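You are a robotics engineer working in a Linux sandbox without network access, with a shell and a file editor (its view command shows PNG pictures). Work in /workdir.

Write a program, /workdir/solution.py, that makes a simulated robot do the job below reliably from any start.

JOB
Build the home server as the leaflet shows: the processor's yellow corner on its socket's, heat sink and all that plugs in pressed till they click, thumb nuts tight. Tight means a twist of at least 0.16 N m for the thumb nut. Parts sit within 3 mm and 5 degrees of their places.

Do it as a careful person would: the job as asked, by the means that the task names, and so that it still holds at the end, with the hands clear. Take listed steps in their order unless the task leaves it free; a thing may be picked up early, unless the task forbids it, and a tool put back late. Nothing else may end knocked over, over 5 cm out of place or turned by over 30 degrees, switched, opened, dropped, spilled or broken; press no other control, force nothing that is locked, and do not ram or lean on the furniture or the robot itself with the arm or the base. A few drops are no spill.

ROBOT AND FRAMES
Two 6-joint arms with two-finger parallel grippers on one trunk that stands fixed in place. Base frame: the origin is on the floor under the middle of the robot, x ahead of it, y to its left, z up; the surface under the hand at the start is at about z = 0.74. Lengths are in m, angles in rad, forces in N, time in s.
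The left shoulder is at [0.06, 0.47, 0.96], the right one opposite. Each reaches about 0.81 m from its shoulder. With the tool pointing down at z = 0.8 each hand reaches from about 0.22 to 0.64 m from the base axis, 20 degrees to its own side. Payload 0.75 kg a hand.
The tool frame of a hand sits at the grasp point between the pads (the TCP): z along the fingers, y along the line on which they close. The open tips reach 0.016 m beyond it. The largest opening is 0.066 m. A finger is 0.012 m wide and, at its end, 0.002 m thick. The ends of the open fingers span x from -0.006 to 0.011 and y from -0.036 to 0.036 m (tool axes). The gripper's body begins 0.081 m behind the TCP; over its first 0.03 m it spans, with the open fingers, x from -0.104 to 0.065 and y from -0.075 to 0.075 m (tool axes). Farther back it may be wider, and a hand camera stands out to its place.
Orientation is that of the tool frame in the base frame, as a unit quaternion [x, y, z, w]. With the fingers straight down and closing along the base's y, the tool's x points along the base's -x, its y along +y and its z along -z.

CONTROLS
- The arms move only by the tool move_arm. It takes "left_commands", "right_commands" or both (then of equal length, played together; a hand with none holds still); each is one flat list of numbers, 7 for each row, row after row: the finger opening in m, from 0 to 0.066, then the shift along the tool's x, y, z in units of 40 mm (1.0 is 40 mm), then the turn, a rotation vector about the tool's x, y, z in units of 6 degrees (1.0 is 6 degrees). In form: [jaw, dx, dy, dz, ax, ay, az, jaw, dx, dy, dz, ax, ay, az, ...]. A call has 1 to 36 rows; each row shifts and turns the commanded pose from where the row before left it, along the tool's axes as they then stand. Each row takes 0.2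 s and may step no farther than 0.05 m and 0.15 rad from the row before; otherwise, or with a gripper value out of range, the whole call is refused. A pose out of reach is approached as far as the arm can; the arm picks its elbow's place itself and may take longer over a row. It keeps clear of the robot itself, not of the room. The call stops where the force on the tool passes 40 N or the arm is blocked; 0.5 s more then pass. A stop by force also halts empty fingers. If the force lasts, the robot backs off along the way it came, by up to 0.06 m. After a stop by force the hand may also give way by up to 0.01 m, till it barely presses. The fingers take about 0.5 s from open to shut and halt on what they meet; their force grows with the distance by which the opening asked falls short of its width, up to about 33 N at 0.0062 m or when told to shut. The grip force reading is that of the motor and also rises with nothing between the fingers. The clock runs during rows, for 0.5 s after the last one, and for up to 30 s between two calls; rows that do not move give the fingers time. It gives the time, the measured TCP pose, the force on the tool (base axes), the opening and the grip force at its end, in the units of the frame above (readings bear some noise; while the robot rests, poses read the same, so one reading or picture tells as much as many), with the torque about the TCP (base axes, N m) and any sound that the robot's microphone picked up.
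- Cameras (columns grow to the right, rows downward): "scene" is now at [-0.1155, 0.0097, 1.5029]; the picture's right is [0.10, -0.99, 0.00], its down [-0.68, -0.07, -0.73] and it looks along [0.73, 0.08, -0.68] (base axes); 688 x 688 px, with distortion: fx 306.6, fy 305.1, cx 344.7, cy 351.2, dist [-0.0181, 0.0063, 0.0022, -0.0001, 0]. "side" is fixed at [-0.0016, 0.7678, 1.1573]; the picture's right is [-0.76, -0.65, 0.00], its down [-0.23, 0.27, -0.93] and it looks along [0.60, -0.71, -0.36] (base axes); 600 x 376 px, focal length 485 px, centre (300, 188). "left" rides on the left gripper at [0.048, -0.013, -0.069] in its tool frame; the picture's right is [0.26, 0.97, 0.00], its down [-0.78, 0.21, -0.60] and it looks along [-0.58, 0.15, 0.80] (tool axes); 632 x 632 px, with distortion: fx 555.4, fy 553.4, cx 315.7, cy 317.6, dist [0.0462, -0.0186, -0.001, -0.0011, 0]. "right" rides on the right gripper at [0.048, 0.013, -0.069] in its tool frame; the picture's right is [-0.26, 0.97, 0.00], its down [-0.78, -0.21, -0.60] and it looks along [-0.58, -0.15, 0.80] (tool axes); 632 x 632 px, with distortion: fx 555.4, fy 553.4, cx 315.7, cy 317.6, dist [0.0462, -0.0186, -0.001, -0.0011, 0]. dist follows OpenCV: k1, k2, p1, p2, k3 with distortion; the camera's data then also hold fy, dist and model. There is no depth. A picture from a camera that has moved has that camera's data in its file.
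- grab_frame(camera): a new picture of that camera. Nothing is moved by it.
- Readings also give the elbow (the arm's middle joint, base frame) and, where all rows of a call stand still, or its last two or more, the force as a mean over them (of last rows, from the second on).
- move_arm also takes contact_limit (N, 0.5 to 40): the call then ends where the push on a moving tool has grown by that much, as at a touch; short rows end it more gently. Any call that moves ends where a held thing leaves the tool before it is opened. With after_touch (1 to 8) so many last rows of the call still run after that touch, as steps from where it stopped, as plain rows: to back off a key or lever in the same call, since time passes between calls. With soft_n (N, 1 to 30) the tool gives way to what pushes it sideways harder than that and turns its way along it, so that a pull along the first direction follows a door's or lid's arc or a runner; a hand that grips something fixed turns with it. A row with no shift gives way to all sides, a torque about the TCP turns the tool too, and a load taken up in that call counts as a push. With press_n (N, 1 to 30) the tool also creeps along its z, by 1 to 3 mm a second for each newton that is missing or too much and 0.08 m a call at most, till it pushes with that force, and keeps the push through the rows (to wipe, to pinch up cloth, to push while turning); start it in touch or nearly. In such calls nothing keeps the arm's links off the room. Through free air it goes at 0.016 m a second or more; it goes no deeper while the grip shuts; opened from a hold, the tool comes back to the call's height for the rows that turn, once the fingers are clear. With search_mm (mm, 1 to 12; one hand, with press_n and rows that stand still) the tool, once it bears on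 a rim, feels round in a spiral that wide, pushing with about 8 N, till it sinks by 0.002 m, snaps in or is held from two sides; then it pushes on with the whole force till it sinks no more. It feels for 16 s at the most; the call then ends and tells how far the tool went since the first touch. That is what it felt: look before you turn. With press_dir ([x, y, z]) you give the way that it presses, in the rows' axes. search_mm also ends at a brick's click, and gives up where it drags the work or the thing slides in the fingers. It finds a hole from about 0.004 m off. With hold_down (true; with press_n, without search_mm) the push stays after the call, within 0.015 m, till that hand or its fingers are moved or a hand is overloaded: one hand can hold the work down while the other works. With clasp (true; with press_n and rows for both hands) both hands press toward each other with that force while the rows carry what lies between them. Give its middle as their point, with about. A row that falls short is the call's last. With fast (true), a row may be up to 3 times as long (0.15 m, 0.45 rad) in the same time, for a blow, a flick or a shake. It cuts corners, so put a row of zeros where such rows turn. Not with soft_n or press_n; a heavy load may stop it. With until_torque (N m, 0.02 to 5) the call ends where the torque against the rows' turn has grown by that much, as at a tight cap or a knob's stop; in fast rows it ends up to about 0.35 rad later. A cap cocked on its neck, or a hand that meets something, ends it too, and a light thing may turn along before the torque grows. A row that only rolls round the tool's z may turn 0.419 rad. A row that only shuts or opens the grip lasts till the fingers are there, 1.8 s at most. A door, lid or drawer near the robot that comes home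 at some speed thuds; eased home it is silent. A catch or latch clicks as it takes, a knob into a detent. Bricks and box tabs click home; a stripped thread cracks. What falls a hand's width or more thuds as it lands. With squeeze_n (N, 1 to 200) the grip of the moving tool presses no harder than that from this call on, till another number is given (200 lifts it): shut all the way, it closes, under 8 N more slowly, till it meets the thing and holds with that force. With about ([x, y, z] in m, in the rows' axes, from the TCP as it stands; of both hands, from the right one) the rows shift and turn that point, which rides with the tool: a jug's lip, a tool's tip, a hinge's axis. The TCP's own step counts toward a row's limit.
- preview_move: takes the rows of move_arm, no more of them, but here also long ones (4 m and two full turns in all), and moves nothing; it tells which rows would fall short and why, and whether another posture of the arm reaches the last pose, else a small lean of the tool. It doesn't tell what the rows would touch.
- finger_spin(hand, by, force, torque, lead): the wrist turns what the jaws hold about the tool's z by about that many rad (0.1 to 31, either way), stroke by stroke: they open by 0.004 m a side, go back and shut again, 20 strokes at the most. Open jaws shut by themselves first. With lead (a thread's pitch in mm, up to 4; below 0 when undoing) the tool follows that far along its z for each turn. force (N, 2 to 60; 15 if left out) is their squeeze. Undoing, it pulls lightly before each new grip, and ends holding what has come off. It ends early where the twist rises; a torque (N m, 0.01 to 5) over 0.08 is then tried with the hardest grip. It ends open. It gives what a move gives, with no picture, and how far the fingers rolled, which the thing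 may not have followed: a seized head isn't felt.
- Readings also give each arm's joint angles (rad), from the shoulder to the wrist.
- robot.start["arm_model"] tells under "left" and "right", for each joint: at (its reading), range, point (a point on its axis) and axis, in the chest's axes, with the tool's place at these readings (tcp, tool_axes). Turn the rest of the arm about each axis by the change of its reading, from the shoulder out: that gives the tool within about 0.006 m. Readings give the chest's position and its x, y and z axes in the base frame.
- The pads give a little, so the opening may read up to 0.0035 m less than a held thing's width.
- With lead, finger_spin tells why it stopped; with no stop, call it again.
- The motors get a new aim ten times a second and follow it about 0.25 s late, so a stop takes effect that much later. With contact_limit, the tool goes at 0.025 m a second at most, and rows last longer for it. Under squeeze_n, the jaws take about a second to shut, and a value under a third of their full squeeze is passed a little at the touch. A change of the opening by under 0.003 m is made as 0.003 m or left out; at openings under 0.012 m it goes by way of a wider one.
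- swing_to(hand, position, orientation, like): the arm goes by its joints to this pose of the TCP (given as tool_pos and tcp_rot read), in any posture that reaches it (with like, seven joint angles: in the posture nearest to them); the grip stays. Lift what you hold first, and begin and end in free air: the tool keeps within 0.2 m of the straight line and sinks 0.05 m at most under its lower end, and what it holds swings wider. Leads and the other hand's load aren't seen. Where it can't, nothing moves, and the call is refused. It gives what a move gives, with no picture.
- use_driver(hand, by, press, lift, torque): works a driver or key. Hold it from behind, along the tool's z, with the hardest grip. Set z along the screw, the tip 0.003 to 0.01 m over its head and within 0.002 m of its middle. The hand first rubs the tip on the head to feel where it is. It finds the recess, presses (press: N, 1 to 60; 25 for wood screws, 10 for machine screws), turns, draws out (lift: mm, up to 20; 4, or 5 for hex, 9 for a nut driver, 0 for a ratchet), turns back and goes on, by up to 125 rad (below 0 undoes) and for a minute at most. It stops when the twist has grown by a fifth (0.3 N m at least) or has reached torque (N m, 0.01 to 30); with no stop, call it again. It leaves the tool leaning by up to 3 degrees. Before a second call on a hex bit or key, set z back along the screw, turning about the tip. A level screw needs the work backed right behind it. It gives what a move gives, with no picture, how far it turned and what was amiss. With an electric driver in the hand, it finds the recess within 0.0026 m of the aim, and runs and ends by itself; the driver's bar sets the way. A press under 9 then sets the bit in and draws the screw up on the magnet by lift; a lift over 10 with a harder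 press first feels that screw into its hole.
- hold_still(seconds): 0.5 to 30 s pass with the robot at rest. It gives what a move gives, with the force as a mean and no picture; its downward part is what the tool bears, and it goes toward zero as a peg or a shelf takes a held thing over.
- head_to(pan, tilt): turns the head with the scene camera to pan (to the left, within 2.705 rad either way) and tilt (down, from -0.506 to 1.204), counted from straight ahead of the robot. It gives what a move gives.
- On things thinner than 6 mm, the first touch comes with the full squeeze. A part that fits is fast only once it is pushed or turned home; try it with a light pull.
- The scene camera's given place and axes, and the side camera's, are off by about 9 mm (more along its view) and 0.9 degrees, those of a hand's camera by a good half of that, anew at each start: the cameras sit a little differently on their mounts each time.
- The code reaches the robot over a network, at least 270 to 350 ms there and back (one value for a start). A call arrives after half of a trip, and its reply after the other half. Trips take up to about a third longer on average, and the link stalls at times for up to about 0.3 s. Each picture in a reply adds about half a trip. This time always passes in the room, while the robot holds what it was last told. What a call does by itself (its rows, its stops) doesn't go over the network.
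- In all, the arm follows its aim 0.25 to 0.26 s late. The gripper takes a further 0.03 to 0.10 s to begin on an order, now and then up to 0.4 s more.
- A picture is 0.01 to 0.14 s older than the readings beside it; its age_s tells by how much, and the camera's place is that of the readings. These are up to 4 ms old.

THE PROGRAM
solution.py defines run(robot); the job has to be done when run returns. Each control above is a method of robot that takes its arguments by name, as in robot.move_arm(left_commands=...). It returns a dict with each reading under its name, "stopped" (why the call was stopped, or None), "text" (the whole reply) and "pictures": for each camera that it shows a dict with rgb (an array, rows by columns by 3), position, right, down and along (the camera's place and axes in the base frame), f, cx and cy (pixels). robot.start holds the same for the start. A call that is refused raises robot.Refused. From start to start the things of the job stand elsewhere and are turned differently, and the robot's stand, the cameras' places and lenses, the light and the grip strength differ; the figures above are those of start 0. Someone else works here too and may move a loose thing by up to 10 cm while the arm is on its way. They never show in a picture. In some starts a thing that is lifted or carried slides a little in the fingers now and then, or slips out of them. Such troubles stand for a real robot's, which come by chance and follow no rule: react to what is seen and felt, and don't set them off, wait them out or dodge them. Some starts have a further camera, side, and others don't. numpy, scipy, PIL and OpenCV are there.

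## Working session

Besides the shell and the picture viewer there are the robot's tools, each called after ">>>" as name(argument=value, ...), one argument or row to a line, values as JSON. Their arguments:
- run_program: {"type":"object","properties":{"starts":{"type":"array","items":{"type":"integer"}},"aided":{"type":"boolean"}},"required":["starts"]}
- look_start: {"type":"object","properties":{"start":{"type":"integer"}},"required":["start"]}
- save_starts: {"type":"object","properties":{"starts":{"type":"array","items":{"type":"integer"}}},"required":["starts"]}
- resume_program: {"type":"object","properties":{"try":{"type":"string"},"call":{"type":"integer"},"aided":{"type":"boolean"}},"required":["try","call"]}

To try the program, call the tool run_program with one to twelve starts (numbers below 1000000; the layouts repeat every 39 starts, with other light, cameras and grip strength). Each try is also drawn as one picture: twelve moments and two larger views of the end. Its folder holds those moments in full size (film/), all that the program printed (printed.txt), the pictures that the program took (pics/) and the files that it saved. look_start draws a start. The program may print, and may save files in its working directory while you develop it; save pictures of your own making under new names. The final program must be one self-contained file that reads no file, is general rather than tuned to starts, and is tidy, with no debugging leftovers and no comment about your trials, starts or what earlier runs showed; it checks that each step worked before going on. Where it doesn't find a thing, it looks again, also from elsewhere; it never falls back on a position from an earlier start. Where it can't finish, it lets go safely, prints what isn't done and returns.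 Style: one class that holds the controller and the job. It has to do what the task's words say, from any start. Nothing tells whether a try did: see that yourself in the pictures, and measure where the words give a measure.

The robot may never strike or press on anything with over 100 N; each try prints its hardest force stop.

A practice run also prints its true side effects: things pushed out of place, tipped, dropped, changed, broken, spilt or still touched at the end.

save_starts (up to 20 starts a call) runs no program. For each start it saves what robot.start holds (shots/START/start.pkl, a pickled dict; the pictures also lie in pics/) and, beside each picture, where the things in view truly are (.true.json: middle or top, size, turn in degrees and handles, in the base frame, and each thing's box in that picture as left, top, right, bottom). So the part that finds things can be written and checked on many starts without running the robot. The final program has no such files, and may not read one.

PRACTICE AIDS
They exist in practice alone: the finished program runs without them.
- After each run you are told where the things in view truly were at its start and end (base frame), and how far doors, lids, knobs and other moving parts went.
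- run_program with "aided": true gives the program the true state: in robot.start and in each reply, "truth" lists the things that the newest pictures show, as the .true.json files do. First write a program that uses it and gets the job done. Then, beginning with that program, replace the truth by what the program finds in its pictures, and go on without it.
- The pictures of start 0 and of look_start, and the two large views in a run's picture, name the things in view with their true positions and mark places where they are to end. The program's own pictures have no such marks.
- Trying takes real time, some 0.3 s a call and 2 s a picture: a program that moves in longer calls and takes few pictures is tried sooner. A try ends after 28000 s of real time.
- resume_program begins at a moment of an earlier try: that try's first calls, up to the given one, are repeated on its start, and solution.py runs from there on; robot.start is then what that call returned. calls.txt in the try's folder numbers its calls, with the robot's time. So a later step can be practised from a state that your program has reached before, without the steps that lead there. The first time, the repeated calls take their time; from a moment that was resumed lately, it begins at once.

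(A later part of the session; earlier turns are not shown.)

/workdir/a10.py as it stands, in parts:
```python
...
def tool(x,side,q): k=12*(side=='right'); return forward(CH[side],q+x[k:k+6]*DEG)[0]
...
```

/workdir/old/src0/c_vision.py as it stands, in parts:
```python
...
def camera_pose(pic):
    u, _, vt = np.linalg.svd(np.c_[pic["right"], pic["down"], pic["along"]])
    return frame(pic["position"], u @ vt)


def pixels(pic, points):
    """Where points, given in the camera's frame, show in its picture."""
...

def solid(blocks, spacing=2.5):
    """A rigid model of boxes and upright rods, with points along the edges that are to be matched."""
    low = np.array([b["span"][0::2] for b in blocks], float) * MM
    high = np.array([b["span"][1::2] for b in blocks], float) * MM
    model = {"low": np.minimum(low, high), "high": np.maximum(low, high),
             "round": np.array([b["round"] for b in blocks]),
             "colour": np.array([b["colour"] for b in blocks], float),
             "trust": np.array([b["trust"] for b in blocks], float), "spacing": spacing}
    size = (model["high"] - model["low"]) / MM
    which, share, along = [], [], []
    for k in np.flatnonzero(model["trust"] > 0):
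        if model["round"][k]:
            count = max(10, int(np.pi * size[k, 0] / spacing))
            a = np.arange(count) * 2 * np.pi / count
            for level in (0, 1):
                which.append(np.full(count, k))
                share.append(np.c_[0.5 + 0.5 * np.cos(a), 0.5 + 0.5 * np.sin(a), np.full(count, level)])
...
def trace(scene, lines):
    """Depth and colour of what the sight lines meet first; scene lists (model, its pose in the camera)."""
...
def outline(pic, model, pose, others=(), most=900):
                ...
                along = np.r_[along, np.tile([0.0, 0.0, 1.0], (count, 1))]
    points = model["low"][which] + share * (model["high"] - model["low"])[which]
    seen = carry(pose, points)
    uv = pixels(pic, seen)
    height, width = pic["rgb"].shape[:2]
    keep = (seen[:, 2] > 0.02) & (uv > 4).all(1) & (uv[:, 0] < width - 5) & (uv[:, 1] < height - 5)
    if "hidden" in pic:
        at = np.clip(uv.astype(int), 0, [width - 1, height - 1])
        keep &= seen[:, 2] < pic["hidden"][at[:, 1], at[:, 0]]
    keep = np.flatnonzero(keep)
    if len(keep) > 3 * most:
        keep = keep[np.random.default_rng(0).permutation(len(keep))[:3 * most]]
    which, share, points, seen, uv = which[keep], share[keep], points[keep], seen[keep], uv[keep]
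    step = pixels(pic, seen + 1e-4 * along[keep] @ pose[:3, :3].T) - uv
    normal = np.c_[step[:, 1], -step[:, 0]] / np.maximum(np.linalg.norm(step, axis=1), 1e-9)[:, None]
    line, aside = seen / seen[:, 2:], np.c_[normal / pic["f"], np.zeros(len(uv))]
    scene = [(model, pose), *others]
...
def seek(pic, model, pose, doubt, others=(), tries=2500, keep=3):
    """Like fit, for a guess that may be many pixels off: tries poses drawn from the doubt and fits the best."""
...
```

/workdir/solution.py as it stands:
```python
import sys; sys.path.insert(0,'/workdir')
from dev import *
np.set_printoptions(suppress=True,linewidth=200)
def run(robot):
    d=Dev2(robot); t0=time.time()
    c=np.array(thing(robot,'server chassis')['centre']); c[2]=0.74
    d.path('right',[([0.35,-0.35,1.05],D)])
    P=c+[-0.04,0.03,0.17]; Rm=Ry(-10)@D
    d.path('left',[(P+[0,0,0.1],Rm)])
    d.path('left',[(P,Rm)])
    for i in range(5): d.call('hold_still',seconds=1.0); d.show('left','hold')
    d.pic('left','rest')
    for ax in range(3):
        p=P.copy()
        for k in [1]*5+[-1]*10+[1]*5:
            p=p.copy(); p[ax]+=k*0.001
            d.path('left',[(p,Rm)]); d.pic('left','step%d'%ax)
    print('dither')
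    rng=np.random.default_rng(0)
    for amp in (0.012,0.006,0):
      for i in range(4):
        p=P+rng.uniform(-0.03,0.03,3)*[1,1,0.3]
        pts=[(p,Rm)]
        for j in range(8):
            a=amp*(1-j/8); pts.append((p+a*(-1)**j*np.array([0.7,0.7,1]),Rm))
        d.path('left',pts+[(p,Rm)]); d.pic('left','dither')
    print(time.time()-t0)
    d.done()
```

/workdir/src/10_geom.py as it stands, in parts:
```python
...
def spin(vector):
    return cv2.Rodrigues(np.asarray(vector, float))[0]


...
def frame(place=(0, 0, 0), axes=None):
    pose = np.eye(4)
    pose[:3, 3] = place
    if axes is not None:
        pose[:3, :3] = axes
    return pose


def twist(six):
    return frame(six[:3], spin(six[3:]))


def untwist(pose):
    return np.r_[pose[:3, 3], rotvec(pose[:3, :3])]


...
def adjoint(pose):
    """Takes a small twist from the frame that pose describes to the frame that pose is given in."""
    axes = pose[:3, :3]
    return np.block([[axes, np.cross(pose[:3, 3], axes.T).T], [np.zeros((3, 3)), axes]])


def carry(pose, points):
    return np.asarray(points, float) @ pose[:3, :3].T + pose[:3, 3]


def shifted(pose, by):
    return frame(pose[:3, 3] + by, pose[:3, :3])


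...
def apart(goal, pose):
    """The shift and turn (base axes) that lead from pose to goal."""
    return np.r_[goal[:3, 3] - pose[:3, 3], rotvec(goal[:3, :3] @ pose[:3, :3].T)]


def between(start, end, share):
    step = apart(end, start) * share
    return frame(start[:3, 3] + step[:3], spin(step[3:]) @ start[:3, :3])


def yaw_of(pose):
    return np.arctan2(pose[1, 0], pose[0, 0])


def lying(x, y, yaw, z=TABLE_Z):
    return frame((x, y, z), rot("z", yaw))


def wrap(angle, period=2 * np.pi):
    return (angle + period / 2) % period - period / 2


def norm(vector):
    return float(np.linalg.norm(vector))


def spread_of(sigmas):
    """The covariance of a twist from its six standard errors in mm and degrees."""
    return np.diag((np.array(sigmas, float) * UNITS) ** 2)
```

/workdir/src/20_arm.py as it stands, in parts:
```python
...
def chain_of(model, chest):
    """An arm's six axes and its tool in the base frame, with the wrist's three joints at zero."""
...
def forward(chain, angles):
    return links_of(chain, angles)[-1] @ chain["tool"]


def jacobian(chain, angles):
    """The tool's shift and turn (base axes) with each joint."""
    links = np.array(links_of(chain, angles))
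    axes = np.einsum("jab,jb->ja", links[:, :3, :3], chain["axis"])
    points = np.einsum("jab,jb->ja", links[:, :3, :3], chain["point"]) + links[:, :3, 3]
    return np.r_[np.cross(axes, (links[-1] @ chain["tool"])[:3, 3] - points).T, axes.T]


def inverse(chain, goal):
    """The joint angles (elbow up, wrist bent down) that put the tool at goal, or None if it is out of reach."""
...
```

View /workdir/v/m.png

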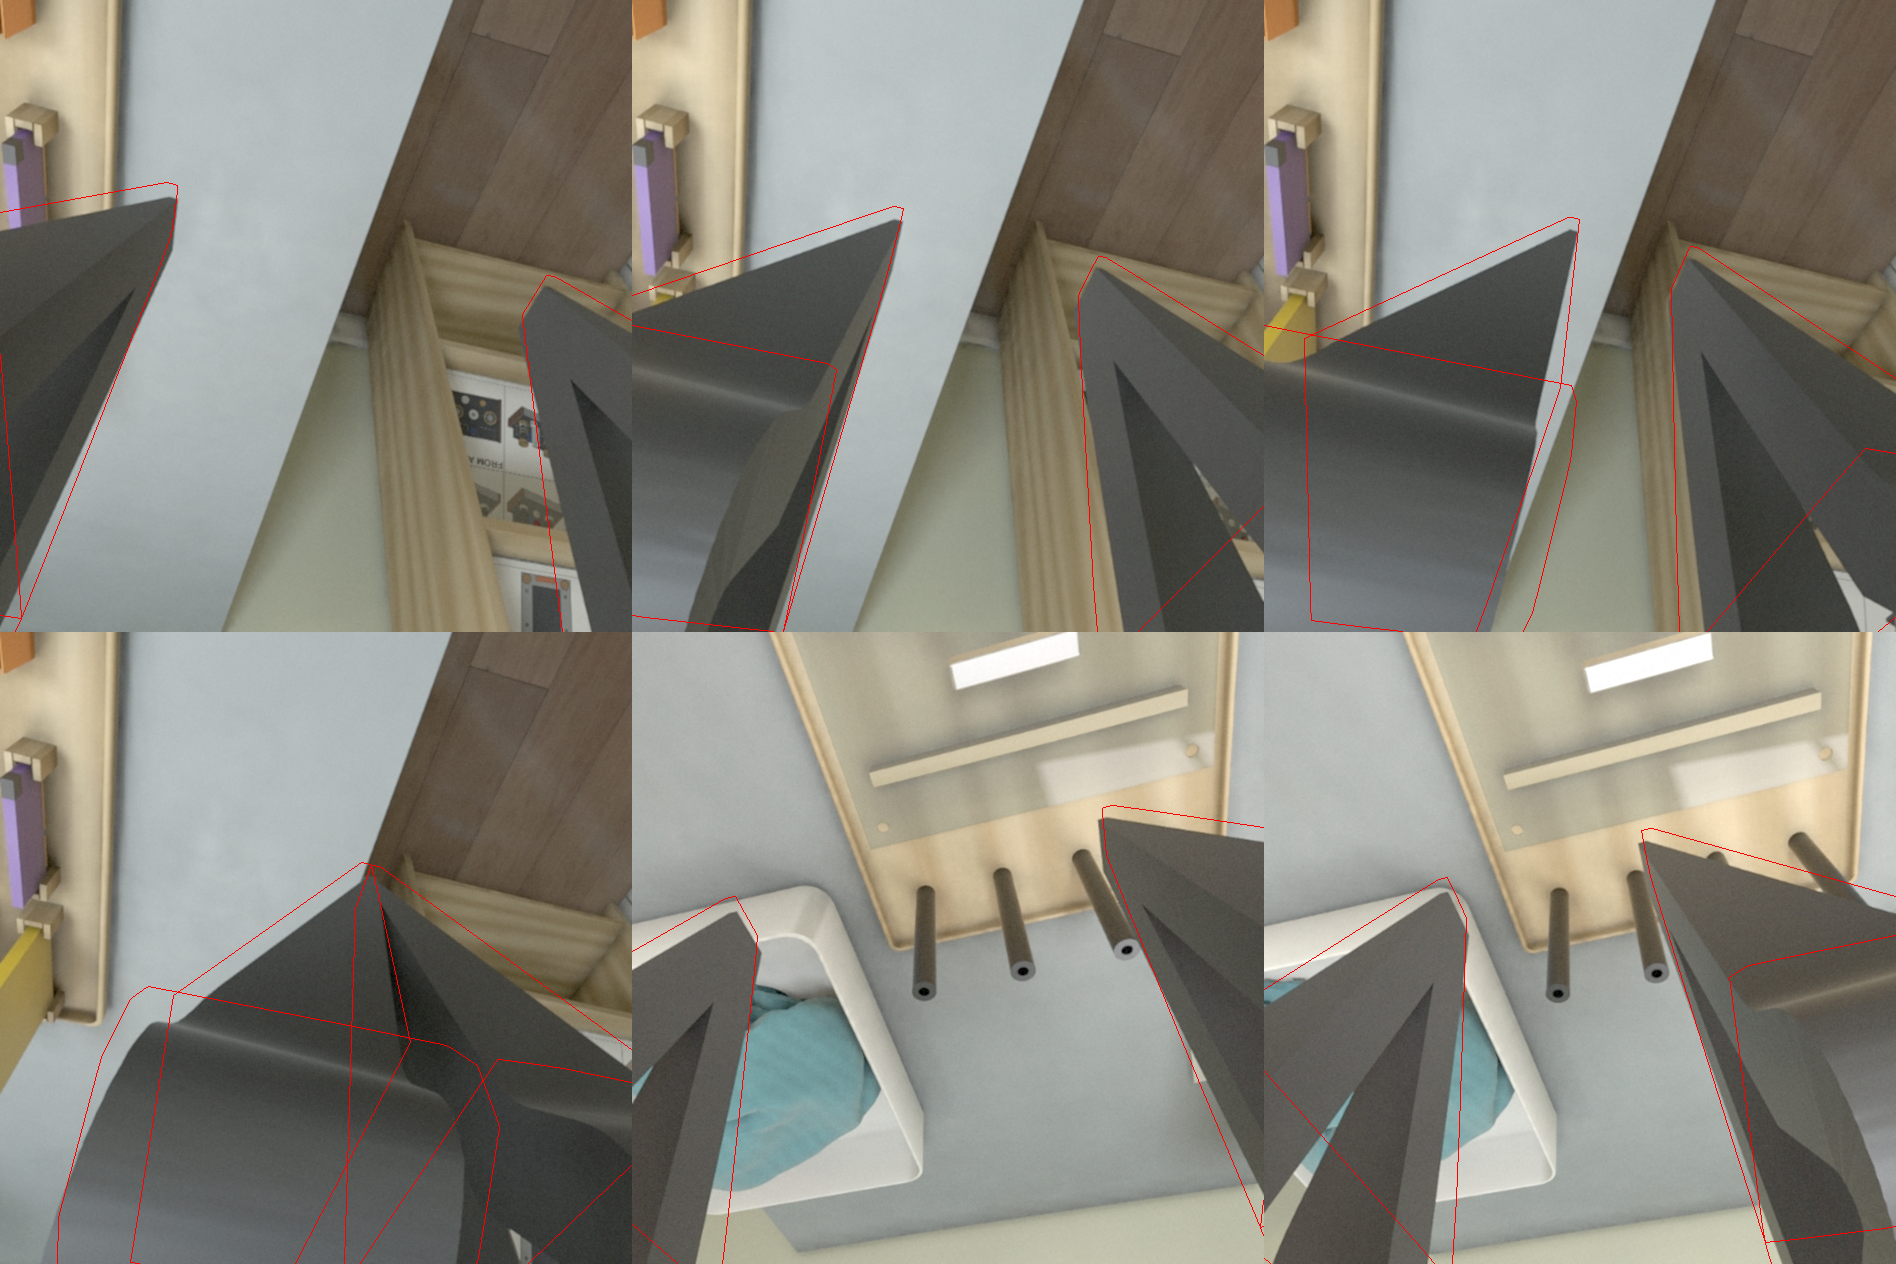

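```bash
cd /workdir
cat > src/30_models.py <<'E'
# ---------------------------------------------------------------- the things' shapes (mm; X right, Y away, Z up)

TABLE, WOOD, HOLDER = (135, 150, 155), (190, 165, 115), (170, 145, 100)
BLACK, GREY, GOLD, GLASS = (42, 44, 46), (75, 75, 80), (190, 150, 50), (140, 135, 108)
SHINY = (np.nan,) * 3
SIGNS = (-1, 1)
POSTS = [(-102, 82), (102, 82), (-102, -82), (102, -82)]
SOCKET = (-52, -40)


def block(x, y, z, colour, trust=1.0, is_round=False):
    return {"low": np.array([min(x), min(y), min(z)], float), "high": np.array([max(x), max(y), max(z)], float),
            "colour": colour, "trust": trust, "round": is_round}


def slab(x, y, half_x, half_y, z, colour, trust=1.0):
    return block((x - half_x, x + half_x), (y - half_y, y + half_y), z, colour, trust)


def rod(x, y, radius, z, colour, trust=1.0):
    return block((x - radius, x + radius), (y - radius, y + radius), z, colour, trust, True)


def moved(blocks, by):
    return [{**b, "low": b["low"] + by, "high": b["high"] + by} for b in blocks]


def guides(x, y, half_x, half_y, depth, wall, z, colour, trust=1.0):
    """The two U-shaped guides that take a card's ends."""
    blocks = []
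    for end in SIGNS:
        outer = y + end * half_y
        blocks.append(block((x - half_x, x + half_x), (outer, outer - end * wall), z, colour, trust))
        blocks += [block((x + s * half_x, x + s * (half_x - wall)), (outer, outer - end * depth), z, colour, trust)
                   for s in SIGNS]
    return blocks


def card(thick, long, tall, colour, tray, slot, mouth):
    half = long / 2
    blocks = [slab(0, 0, thick / 2, half, (5, tall), colour), slab(0, 0, thick / 2, half, (0, 5), GOLD, 0.3),
              block((-thick / 2 - 0.1, thick / 2 + 0.1), (-half - 0.1, 8.5 - half), (tall - 8.5, tall + 0.1), GREY)]
    return {"kind": "card", "blocks": blocks, "size": (thick, long, tall), "on": "parts tray",
            "home": (*tray, 5), "seat": (*slot, 17), "mouth": mouth}


def tube(number):
    return {"kind": "tube", "size": (14, 14, 118), "on": "cover tray", "home": (-90 + 60 * number, 108, 4),
            "blocks": [rod(0, 0, 7.1, (0, 118), (60, 60, 62)), rod(0, 0, 3.4, (117, 118.05), (10, 10, 10))],
            "seat": (*POSTS[number], 8), "mouth": 140}


def nut(number):
    return {"kind": "nut", "size": (24, 24, 14), "on": "parts tray",
            "home": (25 + 60 * (number % 2), -60 - 55 * (number // 2), 4),
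            "blocks": [rod(0, 0, 12.1, (0, 13.8), (170, 135, 35)), rod(0, 0, 3, (13, 13.85), (50, 38, 8))],
            "seat": (*POSTS[number], 130), "mouth": 140}


PARTS = {
    "processor": {
        "kind": "processor", "size": (36, 36, 4), "on": "parts tray", "home": (85, 5, 16), "seat": (*SOCKET, 21),
        "mouth": 24, "blocks": [slab(0, 0, 18, 18, (0, 4), (150, 155, 160))]},
    "heat sink": {
        "kind": "heat sink", "size": (50, 50, 30), "on": "parts tray", "home": (-70, -95, 4), "seat": (*SOCKET, 25),
        "mouth": 37,
        "blocks": [slab(0, 0, 25, 25, (0, 29.5), (140, 70, 28)), slab(0, 0, 38, 7, (0, 4), (170, 90, 40))]},
    "first memory module": card(5, 68, 35, (110, 70, 150), (-95, 5), (8, -40), 32),
    "second memory module": card(5, 68, 35, (110, 70, 150), (-55, 5), (35, -40), 32),
    "controller card": card(5, 62, 65, (205, 208, 200), (25, 5), (72, 41), 36),
    "network card": card(5, 62, 60, (55, 140, 140), (-15, 5), (64, -40), 36),
    "boot stick": {
        "kind": "stick", "size": (8, 18, 41), "on": "parts tray", "home": (85, 100, 4.5), "seat": (-76, 41, 16.5),
        "mouth": 24, "blocks": [slab(0, 0, 4, 9, (8.5, 41), (215, 120, 55)), slab(0, 0, 2.3, 6, (0, 8.5), SHINY, 0.3)]},
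    "grey drive": card(7, 70, 105, (165, 168, 172), (-55, 100), (39, 41), 52),
    "blue drive": card(7, 70, 105, (70, 100, 185), (25, 100), (11, 41), 52),
    "yellow drive": card(7, 70, 105, (215, 185, 55), (-95, 100), (-17, 41), 52),
    "red drive": card(7, 70, 105, (190, 70, 70), (-15, 100), (-45, 41), 52),
    **{f"spacer tube {k + 1}": tube(k) for k in range(4)},
    "clear cover": {
        "kind": "cover", "size": (230, 190, 26), "on": "cover tray", "home": (0, -40, 18), "seat": (0, 0, 126),
        "mouth": 140,
        "blocks": [slab(0, 0, 115, 95, (3.7, 4), GLASS), slab(0, 0, 34, 6.4, (4, 26), SHINY),
                   *(rod(x, y, 3.9, (3, 4.05), SHINY) for x, y in POSTS)]},
    **{f"thumb nut {k + 1}": nut(k) for k in range(4)},
}
CARDS = [part for part in PARTS.values() if part["kind"] == "card"]


def chassis_blocks():
    x, y = SOCKET
    blocks = [slab(0, 0, 115, 95, (0, 8), GREY), slab(0, 0, 93, 83, (14, 16.1), (60, 135, 90)),
              slab(x, y, 21.5, 21.5, (16, 21), GREY), slab(-76, 41, 4.6, 7.6, (16, 24.2), SHINY, 0.5)]
    blocks += [rod(*post, 2.9, (8, 140), SHINY, 0.6) for post in POSTS]
    blocks += [rod(x + s * 32, y, 2, (16, 37), SHINY, 0.5) for s in SIGNS]
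    for s, t in itertools.product(SIGNS, SIGNS):
        blocks += [block((x + s * 21.5, x + s * a), (y + t * 21.5, y + t * b), (21, 24), GREY)
                   for a, b in ((19.4, 11), (11, 19.4))]
    for part in CARDS:
        (thick, long, _), (x, y, _) = part["size"], part["seat"]
        blocks += guides(x, y, thick / 2 + 3.3, long / 2 + 3.35, 7, (thick - 1) / 2, (16, part["mouth"]), BLACK)
        blocks.append(slab(x, y, thick / 2 + 0.3, long / 2 + 1, (16, 22), BLACK))
    return blocks


def tray_blocks():
    return [slab(0, 0, 128, 148, (0, 4), WOOD, 0),
            *(slab(s * 128.25, 0, 1.75, 144, (0, 12), WOOD, 0.5) for s in SIGNS),
            *(slab(0, s * 148.25, 124, 1.75, (0, 12), WOOD, 0.5) for s in SIGNS)]


def holder_blocks():
    blocks = [slab(85, 5, 14, 14, (4, 16), HOLDER, 0.2), slab(85, 100, 7, 11, (4, 12), HOLDER, 0.2)]
    for part in CARDS:
        (thick, long, _), (x, y, _) = part["size"], part["home"]
        blocks += guides(x, y, thick / 2 + 5, long / 2 + 5, 10, 4.6, (4, 23.7), HOLDER, 0.5)
    return blocks


SHAPES = {"chassis": chassis_blocks(), "parts tray": tray_blocks() + holder_blocks(),
          "cover tray": tray_blocks() + [slab(0, -40 + s * 50, 100, 5, (4, 18), WOOD, 0.3) for s in SIGNS],
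          **{name: part["blocks"] for name, part in PARTS.items()}}

# A finger's sections, from the tip back: z, x from, x to, and how far its two faces lie outside the opening.
FINGER = np.array([(16, -0.2, 7.8, 0, 1.8), (-36, -26, 18.5, 4, 24), (-42, -28, 24, 4.5, 25),
                   (-47, -29, 27, 5, 25), (-52, -29, 28, 5.5, 25), (-57, -25, 24, 6, 25)])


def hand_blocks(side, gap):
    """The gripper, its two cameras and the wrist in the tool's frame, with the fingers gap (m) apart."""
    blocks = [block((-29, 23), (-75, 75), (-75, -96), GREY, 0), block((-35, 33), (-75, 75), (-96, -101), GREY, 0),
              slab(44, -16 if side == "left" else 16, 23, 17, (-70, -95), GREY, 0),
              block((-108, -30), (-22, 22), (-96, -136), GREY, 0), slab(-3, 0, 33, 30, (-101, -230), GREY, 0)]
    for front, back in itertools.pairwise((16, 11, 5, -3, -12, -24, -40, -75)):
        low, high, _, thick = (np.interp(-max(back, -52), -FINGER[:, 0], column) for column in FINGER[:, 1:].T)
        blocks += [block((low, high), (s * gap / MM / 2, s * (gap / MM / 2 + thick)), (front, back), GREY, 0)
                   for s in SIGNS]
    return blocks


def bounds(blocks):
    return np.array([b["low"] for b in blocks]) * MM, np.array([b["high"] for b in blocks]) * MM


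def skin(blocks, spacing=6.0):
    """Points on the blocks' sides and tops."""
    points = []
    for b in blocks:
        counts = np.maximum(np.ceil((b["high"] - b["low"]) / spacing).astype(int), 1) + 1
        share = np.stack(np.meshgrid(*(np.linspace(0, 1, n) for n in counts)), -1).reshape(-1, 3)
        share = share[(share[:, :2] % 1 == 0).any(1) | (share[:, 2] == 1)]
        if b["round"]:
            away = share[:, :2] - 0.5
            share[:, :2] = 0.5 + away * np.minimum(1, 0.5 / np.maximum(np.linalg.norm(away, axis=1), 1e-6))[:, None]
        points.append(b["low"] + share * (b["high"] - b["low"]))
    points = np.concatenate(points)
    return points[np.unique(np.round(points / 2), axis=0, return_index=True)[1]] * MM


def room_around(boxes, pose, points, far=0.03):
    """How far (up to far) the points are from the boxes and the boxes' corners from the table; negative inside."""
    low, high = boxes
    lowest = pose[2, 3] + np.minimum(low * pose[2, :3], high * pose[2, :3]).sum(1).min()
    near = carry(inv(pose), points[points[:, 2] > lowest - far]).astype(np.float32)
    near = near[((near > low.min(0) - far) & (near < high.max(0) + far)).all(1)][:, None]
    if not len(near):
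        return min(far, lowest - TABLE_Z)
    outside = np.maximum(low.astype(np.float32) - near, near - high.astype(np.float32))
    distance = np.sqrt((np.maximum(outside, 0) ** 2).sum(2)) + np.minimum(outside.max(2), 0)
    return min(far, lowest - TABLE_Z, float(distance.min()))


E
python3 - <<'E'
s=open('/workdir/old/src0/c_vision.py').read()
a=s.index('def solid'); b=s.index('    size = (model["high"]')
s=s[:a]+'''def finger_mask(pic, eye, gap):
    """True where the fingers show in a hand's picture; eye is the camera's pose in the tool's frame."""
    mask = np.zeros(pic["rgb"].shape[:2], np.uint8)
    for sign, sections in itertools.product(SIGNS, (FINGER[:2], FINGER[1:])):
        corners = [(x, sign * (gap / MM / 2 + t), z) for z, *sizes in sections for x in sizes[:2] for t in sizes[2:]]
        corners = carry(inv(eye), np.array(corners) * MM)
        share = np.linspace(0, 1, 9)[:, None, None, None]
        points = (corners[:, None] * share + corners * (1 - share)).reshape(-1, 3)
        points = points[points[:, 2] > 0.003]
        cv2.fillConvexPoly(mask, cv2.convexHull(pixels(pic, points).astype(np.int32)), 1)
    return mask


def solid(blocks, spacing=2.5):
    """A rigid model of boxes and upright rods, with points along the edges that are to be matched."""
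    low, high = bounds(blocks)
    model = {"low": low, "high": high, "round": np.array([b["round"] for b in blocks]),
             "colour": np.array([b["colour"] for b in blocks], float),
             "trust": np.array([b["trust"] for b in blocks], float), "spacing": spacing}
'''+s[b:]
s=s.replace('''keep &= seen[:, 2] < pic["hidden"][at[:, 1], at[:, 0]]''','''keep &= pic["hidden"][at[:, 1], at[:, 0]] == 0''').replace('True where the fingers','Is 1 where the fingers')
open('/workdir/src/40_vision.py','w').write(s+'\n\n')
E
cat > src/50_class.py <<'E'
# ---------------------------------------------------------------- the controller and the job

SLACK = np.array([0.008, 0.018, 0.018, 0.014, 0.005, 0.010])
SAG = np.array([0.0, -0.012, 0.0, 0.0, 0.0, 0.0])
STEADY = np.array([0.0009, 0.0012, 0.0016, 0.002, 0.0016, 0.003])
OPEN = 0.066


class Trouble(Exception):
    """A step did not work out."""


class ServerBuilder:
    """Keeps a joint estimate of the arms' errors and of all the things' poses, and does the job by it."""

    def __init__(self, robot):
        self.robot = robot
        start = robot.start
        self.chain = {side: chain_of(start["arm_model"][side], np.array(start["chest position"])) for side in SIDES}
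        self.angles, self.gap, self.force = {}, {}, {}
        self.note(start)
        self.trend = {side: np.zeros(6) for side in SIDES}
        self.aim = {side: self.angles[side] + SAG for side in SIDES}
        self.jaw = {side: OPEN for side in SIDES}
        self.held = {side: None for side in SIDES}
        self.mounts = {side: [inv(self.tool_read(side)) @ camera_pose(start["pictures"][side])] for side in SIDES}
        names = [f"{side} {what}" for side in SIDES for what in ("joints", "play", "camera")]
        names += ["scene camera", *SHAPES]
        self.index = {name: slice(6 * k, 6 * k + 6) for k, name in enumerate(names)}
        self.cov = np.zeros((6 * len(names), 6 * len(names)))
        self.value, self.parent = {}, {}
        for side in SIDES:
            self.believe(f"{side} joints", np.zeros(6), np.eye(6) * (1.8 * DEG) ** 2)
            self.believe(f"{side} play", np.zeros(6), np.eye(6) * 0.0006 ** 2)
            self.believe(f"{side} camera", self.mounts[side][0], spread_of((5, 5, 5, 0.6, 0.6, 0.6)), side)
        self.nested, self.fitted = set(), set()
        self.cache = {}

    # ------------------------------------------------------------ what is known

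    def believe(self, name, value, doubt, parent=None):
        """Starts anew on one entry of the estimate."""
        at = self.index[name]
        self.value[name], self.parent[name] = value, parent
        self.cov[at, :] = self.cov[:, at] = 0
        self.cov[at, at] = doubt

    def loosen(self, name, doubt):
        self.cov[self.index[name], self.index[name]] += doubt

    def true_angles(self, side):
        return self.angles[side] + self.value[f"{side} joints"] + self.value[f"{side} play"]

    def tool_read(self, side):
        return forward(self.chain[side], self.angles[side])

    def where(self, name):
        """The pose of a hand, a camera or a thing in the base frame."""
        if name is None:
            return np.eye(4)
        if name in SIDES:
            return forward(self.chain[name], self.true_angles(name))
        return self.where(self.parent[name]) @ self.value[name]

    def rates(self, name):
        """How that pose twists, in its own frame, with the estimate's errors."""
        rates = np.zeros((6, len(self.cov)))
        if name in SIDES:
            own = np.kron(np.eye(2), self.where(name)[:3, :3].T) @ jacobian(self.chain[name], self.true_angles(name))
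            rates[:, self.index[f"{name} joints"]] = rates[:, self.index[f"{name} play"]] = own
        elif name is not None:
            rates = adjoint(inv(self.value[name])) @ self.rates(self.parent[name])
            rates[:, self.index[name]] += np.eye(6)
        return rates

    def relative(self, name, base):
        pose = inv(self.where(base)) @ self.where(name)
        return pose, self.rates(name) - adjoint(inv(pose)) @ self.rates(base)

    def rests_on(self, name, parent, doubt):
        """Notes that a thing, where it now is, has passed to another support."""
        pose, rates = self.relative(name, parent)
        at, shared = self.index[name], rates @ self.cov
        self.cov[at, :], self.cov[:, at] = shared, shared.T
        self.cov[at, at] = shared @ rates.T + doubt
        self.value[name], self.parent[name] = pose, parent
        self.nested.discard(name)

    def things(self):
        return [name for name in SHAPES if name in self.value]

    def model(self, name):
        """A thing's edge model, with the parts that sit in their places on it."""
        riders = tuple((part, part in self.fitted) for part in PARTS
                       if part in self.nested and self.parent[part] == name)
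        if (name, riders) not in self.cache:
            blocks = list(SHAPES[name])
            for part, fitted in riders:
                blocks += moved(SHAPES[part], PARTS[part]["seat" if fitted else "home"])
            self.cache[name, riders] = solid(blocks, 1.2 if name in PARTS else 2.5)
        return self.cache[name, riders]

    def obstacles(self, ignore=()):
        """Points on all the things that stand about."""
        clouds = []
        for name in self.things():
            if name not in ignore and self.parent[name] not in SIDES:
                if name not in self.cache:
                    self.cache[name] = skin(SHAPES[name])
                clouds.append(carry(self.where(name), self.cache[name]))
        return np.concatenate(clouds) if clouds else np.zeros((0, 3))

    # ------------------------------------------------------------ looking

    def look(self, camera):
        pic = dict(self.robot.grab_frame(camera=camera)["pictures"][camera])
        pic["camera"] = f"{camera} camera"
        if camera == "scene":
            self.believe("scene camera", camera_pose(pic), spread_of((7, 7, 12, 0.8, 0.8, 0.8)))
            return pic
        self.mounts[camera].append(inv(self.tool_read(camera)) @ camera_pose(pic))
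        first = self.mounts[camera][0]
        mount = first @ twist(np.median([untwist(inv(first) @ other) for other in self.mounts[camera]], 0))
        self.angles[camera] = self.refined(camera, (camera_pose(pic) @ inv(mount))[:3, 3])
        blur = self.cov[self.index[pic["camera"]], self.index[pic["camera"]]][:3, :3].trace() ** 0.5
        size = 2 * int(7 + 3 * blur / MM) + 1
        pic["hidden"] = cv2.dilate(finger_mask(pic, self.value[pic["camera"]], self.gap[camera]),
                                   cv2.getStructuringElement(cv2.MORPH_ELLIPSE, (size, size)))
        return pic

    def surroundings(self, pic, name):
        """The models of all else that may hide a thing or stand behind it, with their poses in the camera."""
        camera = inv(self.where(pic["camera"]))
        others = [(self.model(other), camera @ self.where(other)) for other in self.things()
                  if other != name and other not in self.nested and other != "clear cover"]
        if name in self.nested:
            self.nested.remove(name)
            others = self.surroundings(pic, name)
            self.nested.add(name)
            return others
        return others + [(solid(hand_blocks(side, self.gap[side])), camera @ self.where(side))
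                         for side in SIDES if pic["camera"] != f"{side} camera"]

    def match(self, pic, name, extra=0.0):
        """Fits a thing's model to a picture, starting from the estimate; extra widens the search."""
        pose, rates = self.relative(name, pic["camera"])
        to_thing = adjoint(inv(pose))
        noise = to_thing @ spread_of((0.12, 0.12, 0.2, 0.03, 0.03, 0.03)) @ to_thing.T + spread_of((0.1,) * 3 + (0.03,) * 3)
        doubt = rates @ self.cov @ rates.T + noise + extra
        found = seek(pic, self.model(name), pose, doubt, self.surroundings(pic, name))
        return {**found, "name": name, "extra": extra, "doubt": doubt, "rates": rates,
                "move": untwist(inv(pose) @ found["pose"])}

    def accept(self, found):
        """Takes a fit into the estimate."""
        self.loosen(found["name"], found["extra"])
        belief = np.linalg.inv(found["doubt"])
        gain = self.cov @ found["rates"].T @ belief
        left = np.linalg.inv(belief + found["info"])
        self.cov -= gain @ (found["doubt"] - left) @ gain.T
        self.cov = (self.cov + self.cov.T) / 2
        step = gain @ found["move"]
        for name, value in self.value.items():
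            part = step[self.index[name]]
            self.value[name] = value @ twist(part) if value.ndim == 2 else value + part

    def see(self, pic, name, widths=(0.0,), least=0.4):
        """Looks for a thing near where it is thought to be, ever more widely; tells whether it was there."""
        for extra in widths:
            found = self.match(pic, name, extra)
            if found["share"] >= least and found["count"] >= 12:
                self.accept(found)
                return True
        return False

    # ------------------------------------------------------------ moving

    def refined(self, side, place):
        """The joint readings, which are coarse, mended to agree with the tool's place as read."""
        rates = jacobian(self.chain[side], self.angles[side])[:3]
        miss = place - self.tool_read(side)[:3, 3]
        return self.angles[side] + rates.T @ np.linalg.solve(rates @ rates.T + 0.04 ** 2 * np.eye(3), miss)

    def note(self, reply):
        for side in SIDES:
            self.angles[side] = np.array(reply[f"{side}_joint angles"])[JOINTS]
            self.angles[side] = self.refined(side, np.array(reply[f"{side}_tool_pos"]))
            self.gap[side] = reply[f"{side}_finger_gap"]
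            self.force[side] = np.array(reply[f"{side}_force"])

    def call(self, control, **arguments):
        before = dict(self.angles)
        reply = getattr(self.robot, control)(**arguments)
        self.note(reply)
        for side in SIDES:
            travel = norm(self.angles[side] - before[side])
            self.believe(f"{side} play", np.zeros(6), np.eye(6) * 0.0006 ** 2)
            self.loosen(f"{side} joints", np.eye(6) * min(travel, 1.0) * 0.0003 ** 2)
        return reply

    def solve(self, side, pose):
        """The readings at which the tool truly is at pose, or None."""
        angles = inverse(self.chain[side], pose)
        return None if angles is None else angles - self.value[f"{side} joints"]

    def play(self, aims, step=0.035, still=1, **options):
        """Leads the arms' commands through lists of joint angles, in rows of at most step (m)."""
        tracks = {side: [self.aim[side]] for side in aims}
        for stage in zip(*aims.values()):
            count = 1
            for side, aim in zip(aims, stage):
                span = tracks[side][-1] + np.linspace(0, 1, 4)[:, None] * (aim - tracks[side][-1])
                moves = [apart(b, a) for a, b in itertools.pairwise(forward(self.chain[side], q) for q in span)]
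                longest = max(max(norm(move[:3]) / step, norm(move[3:]) / min(0.125, 6 * step)) for move in moves)
                count = max(count, int(3 * longest) + 1)
            for side, aim in zip(aims, stage):
                tracks[side] += list(np.linspace(tracks[side][-1], aim, count + 1)[1:])
        rows = {}
        for side, track in tracks.items():
            track += track[-1:] * still
            poses = [forward(self.chain[side], angles) for angles in track]
            rows[side] = [np.r_[self.jaw[side], untwist(inv(a) @ b) / ([0.04] * 3 + [6 * DEG] * 3)]
                          for a, b in itertools.pairwise(poses)]
        total = len(rows[side])
        for first in range(0, total, 36):
            reply = self.call("move_arm", **options, **{f"{side}_commands": np.ravel(part[first:first + 36]).tolist()
                                                        for side, part in rows.items()})
            for side, track in tracks.items():
                self.aim[side] = track[min(first + 36, total)]
                if reply["stopped"]:
                    self.aim[side] = self.angles[side] + SAG
            if reply["stopped"]:
                break
        return reply

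    def aims_for(self, side, postures):
        """Commands that bring the joints to these readings in turn, in spite of their friction."""
        aims, last = [], self.angles[side]
        for posture in postures:
            moving = np.abs(posture - last) > STEADY
            self.trend[side] = np.where(moving, np.sign(posture - last), self.trend[side])
            last = np.where(moving, posture, last)
            aims.append(last + SAG + self.trend[side] * SLACK / 2)
        return aims

    def drive(self, postures, free=True, **options):
        """Moves the arms through lists of readings; free says that they end touching nothing."""
        reply = self.play({side: self.aims_for(side, path) for side, path in postures.items()}, **options)
        if free and not reply["stopped"]:
            for side in postures:
                self.aim[side] = self.angles[side] + SAG + self.trend[side] * SLACK / 2
        return reply

    def straight(self, side, goal, start=None):
        """The readings along a straight line to goal, or None."""
        start = self.where(side) if start is None else start
        count = int(max(norm(apart(goal, start)[:3]) / 0.012, norm(apart(goal, start)[3:]) / 0.1)) + 1
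        path = [self.solve(side, between(start, goal, k / count)) for k in range(1, count + 1)]
        return None if any(angles is None for angles in path) else path

    def glide(self, side, goal, step=0.015, **options):
        path = self.straight(side, goal)
        if path is None:
            raise Trouble(f"the {side} hand cannot reach that far")
        return self.drive({side: path}, step=step, **options)

    def settle(self, side, goal, within=0.5 * MM, tries=6):
        """Brings the tool to a nearby pose as closely as the joints' friction allows."""
        for _ in range(tries):
            miss = apart(goal, self.where(side))
            if max(norm(miss[:2]), abs(miss[2]) / 2.5, norm(miss[3:]) * 0.08) < within:
                break
            self.glide(side, goal, still=2)

    def set_jaw(self, side, opening, **options):
        self.jaw[side] = float(np.clip(opening, 0, OPEN))
        return self.call("move_arm", **{f"{side}_commands": [self.jaw[side], 0, 0, 0, 0, 0, 0]}, **options)

    def clearance(self, side, points, gap=None):
        """A function that gives the room round the hand and what it holds, at a pose of the tool."""
        hand = bounds(hand_blocks(side, max(self.gap[side], self.jaw[side]) if gap is None else gap))
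        load = self.held[side]
        if load is None:
            return lambda pose: room_around(hand, pose, points)
        boxes, grasp = bounds(SHAPES[load]), self.value[load]
        return lambda pose: min(room_around(hand, pose, points), room_around(boxes, pose @ grasp, points))

    def lifted(self, side, pose, height):
        """Readings that raise the tool from pose to height, drawing it towards its shoulder where they must."""
        inward = self.chain[side]["point"][1] - pose[:3, 3]
        inward *= [1, 1, 0] / np.hypot(*inward[:2])
        path, drawn = [], 0.0
        for rise in np.arange(height - pose[2, 3], 0, -0.03)[::-1]:
            while drawn < 0.2:
                angles = self.solve(side, shifted(pose, UP * rise + inward * drawn))
                if angles is not None:
                    path.append(angles)
                    break
                drawn += 0.005
        return path

    def travel(self, side, goal):
        """Takes the tool to a pose in free air, over whatever stands in between."""
        end = self.solve(side, goal)
        if end is None:
            raise Trouble(f"the {side} hand cannot reach that far")
        other = SIDES[1 - SIDES.index(side)]
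        points = np.r_[self.obstacles(), carry(self.where(other), skin(hand_blocks(other, OPEN), 15))]
        room, start = self.clearance(side, points), self.where(side)
        needed = room(start), room(goal)
        routes = []
        for height in (0, *np.arange(min(start[2, 3], goal[2, 3]) + 0.03, TABLE_Z + 0.36, 0.03)):
            route = self.lifted(side, start, height) + self.lifted(side, goal, height)[::-1] + [end]
            worst = 0.0
            for a, b in itertools.pairwise([self.angles[side], *route]):
                for angles in np.linspace(a, b, int(np.abs((b - a) * [1, 1, 1, 0.5, 0.5, 0.25]).max() / 0.03) + 2)[1:]:
                    pose = forward(self.chain[side], angles + self.value[f"{side} joints"])
                    wanted = min(0.025, *(least - 0.002 + 0.25 * norm(pose[:3, 3] - near[:3, 3])
                                          for least, near in zip(needed, (start, goal))))
                    worst = min(worst, room(pose) - wanted)
            routes.append((worst, route))
            if worst == 0:
                break
        route = max(routes, key=lambda option: option[0])[1]
        last = route[-2] if len(route) > 1 else self.angles[side]
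        route.insert(-1, end + (last - end) * min(1, 0.03 / max(norm(last - end), 1e-6)))
        reply = self.drive({side: route}, step=0.025 if self.held[side] else 0.04, still=2)
        if reply["stopped"]:
            raise Trouble(f"the {side} hand was stopped on its way")

    def view_of(self, side, target, distance, heading, tilt):
        """The tool's pose at which its camera has target in the clear upper part of its picture."""
        axes = rot("z", heading) @ rot("y", -tilt) @ DOWN
        eye = self.value[f"{side} camera"]
        return frame(target - axes @ carry(eye, np.array([0, -0.28, 0.96]) * distance), axes)

E
cat > build.py <<'E'
import sys,glob
s=''.join(open(f).read() for f in sorted(glob.glob('/workdir/src/*.py')))
open('/workdir/core.py','w').write(s)
if len(sys.argv)>1 and sys.argv[1]!='final':
    s+='\n\n'+open('/workdir/devtail.py').read()+'\n\n'+open('/workdir/'+sys.argv[1]).read()
if len(sys.argv)>1: open('/workdir/solution.py','w').write(s); compile(s,'solution.py','exec')
E
cat > devtail.py <<'E'
import pickle, time, sys, traceback
sys.path.insert(0,'/workdir')
np.set_printoptions(suppress=True,precision=1,linewidth=200)
def mm(v): return np.array2string(np.asarray(v)/UNITS[:len(v)],precision=1,floatmode='fixed').replace('\n','')
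class Spy:
    def __init__(s,r): s.r=r; s.start=r.start; s.Refused=r.Refused; s.n=0; s.truth=r.start.get('truth'); s.log=[]; s.t=0
    def __getattr__(s,k):
        f=getattr(s.r,k)
        def g(**a):
            s.n+=1; r=f(**a)
            if r.get('truth'): s.truth=r['truth']
            if 't' in r: s.t=r['t']
            s.last={x:y for x,y in r.items() if x not in('pictures','truth')}
            s.log.append((k,a,s.last))
            known=('stopped','text','t','truth','pictures','taken','chest position','chest axes','head pan, tilt')
            odd={x:y for x,y in r.items() if x not in known and not x.endswith(('_tool_pos','_tcp_rot','_force','_moment','_finger_gap','_joint angles','_elbow','mean force')) and 'joints allow' not in x}
            if odd or r.get('stopped'): print('   !call',s.n,k,r.get('stopped') and r['stopped'][:110],odd)
            return r
        return g
class Dev(ServerBuilder):
    verbose=True; keep=True
    def __init__(s,robot):
        s.np=0; s.t0=time.time(); s.pic=None
        super().__init__(Spy(robot))
    def say(s,*a): print('[%d t%.0f r%.0f]'%(s.robot.n,s.robot.t,time.time()-s.t0),*a)
    def state(s): return {k:v for k,v in s.__dict__.items() if k not in('robot','cache','pic','t0')}
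    def look(s,camera):
        pic=super().look(camera); s.np+=1; pic['n']=s.np
        pic['show']=(255*(pic['rgb']/255.)**0.65).astype(np.uint8)
        if s.keep: pickle.dump(({k:v for k,v in pic.items() if k not in('show',)},s.state(),s.robot.truth),open('p%03d.pkl'%s.np,'wb'))
        cv2.imwrite('o%03d.jpg'%s.np,pic['show'][:,:,::-1])
        return pic
    def match(s,pic,name,extra=0.0):
        f=super().match(pic,name,extra)
        if s.verbose: s.say(' pic',pic['n'],pic['camera'][:5],name,'share %.2f count %d'%(f['share'],f['count']),'move',mm(f['move']),'sd',mm(np.sqrt(np.diag(np.linalg.inv(np.linalg.inv(f['doubt'])+f['info'])))))
        if 'edges' in f:
            for (u,v),h in zip(pixels(pic,carry(f['pose'],f['edges']['points'])),f['hit']): cv2.circle(pic['show'],(int(u*16),int(v*16)),12,(0,255,255) if h>0.4 else (255,0,0),-1,cv2.LINE_AA,4)
            cv2.imwrite('o%03d.jpg'%pic['n'],pic['show'][:,:,::-1])
        return f
    def settle(s,side,goal,*a,**k):
        n=s.robot.n; e=apart(goal,s.where(side)); r=super().settle(side,goal,*a,**k)
        if s.verbose: s.say(' settle',s.robot.n-n,mm(e),'->',mm(apart(goal,s.where(side))))
        return r
    def true(s,name,truth=None):
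        return [t for t in (truth or s.robot.start['truth']) if t['name']==name]
    def cheat(s):
        T=s.robot.start['truth']; c=s.true('server chassis')[0]; flat=spread_of((6,6,1.5,0.05,0.05,2))
        s.believe('chassis',lying(*c['centre'][:2],c['yaw']*DEG),flat)
        c=s.true('processor')[0]; s.believe('parts tray',lying(*c['centre'][:2],c['yaw']*DEG)@frame((-0.085,-0.005,0)),flat)
        P=np.array(sorted([t['centre'][:2] for t in s.true('spacer tube')],key=lambda p:-p[1]))
        c=s.true('clear cover')[0]
        s.believe('cover tray',lying(*c['centre'][:2],(wrap(c['yaw']*DEG+np.pi/2,np.pi)-np.pi/2))@frame((0,0.04,0)),flat)
        for n,p in PARTS.items():
            s.believe(n,frame(np.array(p['home'])*MM),spread_of((.4,.4,.2,.2,.2,.4)),p['on'])
            if n!='clear cover': s.nested.add(n)
    def calib(s):
        for side in SIDES:
            sd=np.sqrt(np.diag(s.cov)); print(side,'joints',s.value[side+' joints']/DEG,'sd',np.round(sd[s.index[side+' joints']]/DEG,2).tolist(),'eye',mm(s.value[side+' camera'][:3,3]),'sd',mm(sd[s.index[side+' camera']]))
    def end(s): pickle.dump(s.robot.log,open('log.pkl','wb')); s.say('end')
def run(robot):
    d=Dev(robot)
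    try: experiment(d)
    except Exception: traceback.print_exc(file=sys.stdout)
    d.end()
E
cat > e1.py <<'E'
def experiment(d):
    d.cheat()
    for side,y in(('right',-0.36),('left',0.36)): d.travel(side,frame((0.36,y,1.05),DOWN))
    for side,views in (('right',[('cover tray',0.33,60,0),('chassis',0.3,60,5),('chassis',0.22,150,0),('chassis',0.25,-30,10),('chassis',0.22,75,35)]),
                       ('left',[('parts tray',0.33,-20,0),('parts tray',0.25,80,0),('parts tray',0.25,-110,0),('parts tray',0.25,-30,35),('chassis',0.28,-45,5)])):
        for name,dist,h,t in views:
            g=d.view_of(side,d.where(name)[:3,3]+UP*0.03,dist,h*DEG,t*DEG)
            try: d.travel(side,g)
            except Trouble as e: print(e); continue
            d.say('travel err',mm(apart(g,d.where(side))))
            p=d.look(side); d.see(p,name)
        d.calib()
        d.travel(side,frame((0.36,0.36*(1 if side=='left' else -1),1.05),DOWN))
    for n in('chassis','parts tray'): print(n,d.where(n)[:3,3]*1000,yaw_of(d.where(n))/DEG)
    print(d.true('server chassis'),d.true('processor'))
    rng=np.random.default_rng(0); c=d.where('chassis')[:3,3]+[-0.04,0.05,0.18]
    d.travel('left',frame(c,DOWN))
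    for i in range(10):
        g=frame(c+rng.uniform(-.01,.01,3),spin(rng.normal(0,0.02,3))@DOWN)
        for k in range(5):
            q=d.solve('left',g); d.glide('left',g,still=2); print(k,mm(apart(g,d.where('left'))),(q-d.angles['left'])*1000,d.trend['left'])
E
python3 build.py e1.py
```

```text
(no output)
```

>>> run_program(
  starts=[7],
  aided=true,
)

```text
start 7: the program ran to its end; ended at 128 s after 69 calls; force stops 0; side effects: none; picture: runs/008_start7/film.png
truly, at the start (base frame, m): server chassis middle [0.443, 0.079, 0.81], turned -78.0 degrees; processor middle [0.429, 0.278, 0.758], turned -91.0 degrees; spacer tube middle [0.551, -0.117, 0.803], turned -88.0 degrees; spacer tube middle [0.553, -0.177, 0.803], turned -88.0 degrees; spacer tube middle [0.554, -0.237, 0.803], turned -88.0 degrees; spacer tube middle [0.556, -0.297, 0.803], turned -88.0 degrees; clear cover middle [0.405, -0.211, 0.771], turned -88.0 degrees; heat sink middle [0.331, 0.435, 0.759], turned -91.0 degrees; memory module middle [0.431, 0.458, 0.762], turned -91.0 degrees; memory module middle [0.431, 0.418, 0.762], turned -91.0 degrees; boot stick middle [0.524, 0.277, 0.765], turned -91.0 degrees; network card middle [0.43, 0.378, 0.775], turned -91.0 degrees; controller card middle [0.429, 0.338, 0.777], turned -91.0 degrees; red drive middle [0.525, 0.377, 0.797], turned -91.0 degrees; yellow drive middle [0.526, 0.457, 0.797], turned -91.0 degrees; blue drive middle [0.524, 0.337, 0.797], turned -91.0 degrees
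truly, at the end (base frame, m): server chassis middle [0.443, 0.079, 0.81], turned -78.0 degrees; processor middle [0.429, 0.278, 0.758], turned -91.0 degrees; spacer tube middle [0.551, -0.117, 0.803], turned -88.0 degrees; spacer tube middle [0.553, -0.177, 0.803], turned -88.0 degrees; spacer tube middle [0.554, -0.237, 0.803], turned -88.0 degrees; spacer tube middle [0.556, -0.297, 0.803], turned -88.0 degrees; clear cover middle [0.405, -0.211, 0.771], turned -88.0 degrees; heat sink middle [0.331, 0.435, 0.759], turned -91.0 degrees; memory module middle [0.431, 0.458, 0.762], turned -91.0 degrees; memory module middle [0.431, 0.418, 0.762], turned -91.0 degrees; boot stick middle [0.524, 0.277, 0.765], turned -91.0 degrees; network card middle [0.43, 0.378, 0.775], turned -91.0 degrees; controller card middle [0.429, 0.338, 0.777], turned -91.0 degrees; red drive middle [0.525, 0.377, 0.797], turned -91.0 degrees; yellow drive middle [0.526, 0.457, 0.797], turned -91.0 degrees; blue drive middle [0.524, 0.337, 0.797], turned -91.0 degrees
] [ 0.7  2.  -3.9  5.9  7.2 -0.2] [ 1.  1.  1. -1. -1. -1.]
4 [ 1.1  1.2 -1.4  0.4 -0.3  0.1] [ 0.3  0.9  3.1 -9.3 -3.7  3.8] [ 1.  1. -1.  1.  1. -1.]
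0 [-3.2 -2.3 -0.1 -0.4  0.7  0.2] [ 2.6  0.1  0.3 13.4  3.1  2.9] [ 1.  1. -1. -1. -1.  1.]
1 [ 1.9  0.7 -0.2  0.2 -0.5 -0.5] [-0.3  0.3  0.1 -9.  -4.2 -6.1] [ 1.  1. -1.  1.  1.  1.]
2 [-1.1 -0.1 -0.2 -0.2  0.4  0.5] [-0.9 -0.5  1.6  6.5  1.6  5.9] [ 1.  1. -1. -1. -1. -1.]
3 [ 1.3  1.4  0.5  0.4 -0.3  0.1] [-0.7  0.1 -1.7 -8.4  3.1  2.9] [-1.  1.  1.  1. -1.  1.]
4 [-0.7 -2.1  0.2 -0.7  0.3  0.1] [-0.7 -0.6  0.1 11.8 -4.7 -2.1] [-1.  1. -1. -1.  1.  1.]
0 [ 1.3  0.2  2.7 -0.1 -0.3  0.1] [-1.4 -2.9 -4.4 -2.1  2.9  1.1] [ 1. -1.  1. -1.  1.  1.]
1 [-0.3  0.6 -0.7 -0.1 -0.0 -0.0] [-0.9 -2.8  7.   1.1 -5.9 -1.9] [-1. -1. -1. -1.  1.  1.]
2 [-0.3  0.6  0.5  0.2  0.3 -0.0] [-0.9  1.8 -4.8  1.1  9.7 -1.9] [-1. -1.  1. -1. -1.  1.]
3 [-0.0 -0.5 -1.2 -0.1  0.1 -0.1] [-0.3  2.1  0.8  2.5 -3.  -1.9] [-1.  1. -1. -1.  1.  1.]
4 [ 0.3  2.1 -2.1  0.7 -0.2 -0.3] [  0.8   1.4   5.1 -11.   -0.5  -1.9] [-1.  1. -1.  1. -1.  1.]
0 [ 0.5  0.2  0.1  0.0 -0.0  0.2] [-0.8  0.6 -1.2 -1.1  0.7  3.3] [-1.  1. -1.  1.  1. -1.]
1 [ 0.7 -0.3  0.3 -0.1 -0.3 -0.2] [ 0.8 -1.3  0.9 -3.3 -4.3 -1.7] [-1.  1. -1.  1.  1.  1.]
2 [-2.6 -1.2  0.1 -0.3  0.6 -0.1] [ 1.  -0.9  1.5 10.8  3.4 -3.7] [-1. -1. -1. -1. -1.  1.]
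3 [ 0.0  1.3 -0.9  0.4 -0.1 -0.3] [ 0.5  0.3  2.6 -6.4  0.7 -3.7] [ 1. -1. -1.  1.  1. -1.]
4 [ 2.2 -3.8  2.2 -0.9 -0.3  0.2] [ -0.7   1.8 -10.8   7.9  -6.4   1.3] [ 1. -1.  1. -1.  1. -1.]
0 [-1.3  1.4  1.6  0.1  0.3  0.0] [-1.5 -4.4  1.6  2.9  8.3 -2.1] [ 1. -1.  1. -1. -1. -1.]
1 [ 3.9  0.5  0.4  0.2 -0.7 -0.0] [ -1.8   3.5  -7.3 -12.3  -2.2   0.9] [-1. -1.  1.  1.  1. -1.]
2 [-4.1 -0.0 -3.1  0.2  1.2  0.3] [ 1.1  4.3  3.5 12.1  9.1  2.9] [-1.  1. -1. -1. -1. -1.]
3 [ 2.6  0.7  1.1  0.3 -0.8 -0.1] [  0.6  -0.9  -2.7 -14.1  -2.7   2.9] [ 1.  1.  1.  1.  1. -1.]
4 [-2.3 -0.5  1.2 -0.3  0.4  0.5] [ 0.5 -5.1  4.3  8.8  1.4  6.9] [ 1.  1. -1. -1. -1. -1.]
0 [-2.1 -1.5 -2.3  0.1  0.0 -0.3] [ 5.5  1.2  5.7 -0.7 -6.1  1. ] [ 1.  1. -1. -1.  1.  1.]
1 [ 1.2 -0.0  1.2 -0.1 -0.0 -0.0] [-2.2  0.1 -4.5  1.   2.2 -3. ] [ 1.  1.  1. -1. -1.  1.]
2 [-0.1 -0.3 -1.7 -0.2  0.1 -0.1] [-0.9  0.8  4.4  3.5 -7.  -4. ] [-1.  1. -1. -1.  1.  1.]
3 [ 1.0  2.4  0.7  0.7 -0.2 -0.3] [ -0.1  -0.2  -1.8 -12.2   8.2  -3. ] [-1.  1.  1.  1. -1. -1.]
4 [-0.8 -1.0 -1.0 -0.4  0.2  0.1] [-0.6 -0.7  4.4  7.8 -6.4 -1. ] [-1.  1. -1. -1.  1. -1.]
[69 t128 r51] end
```

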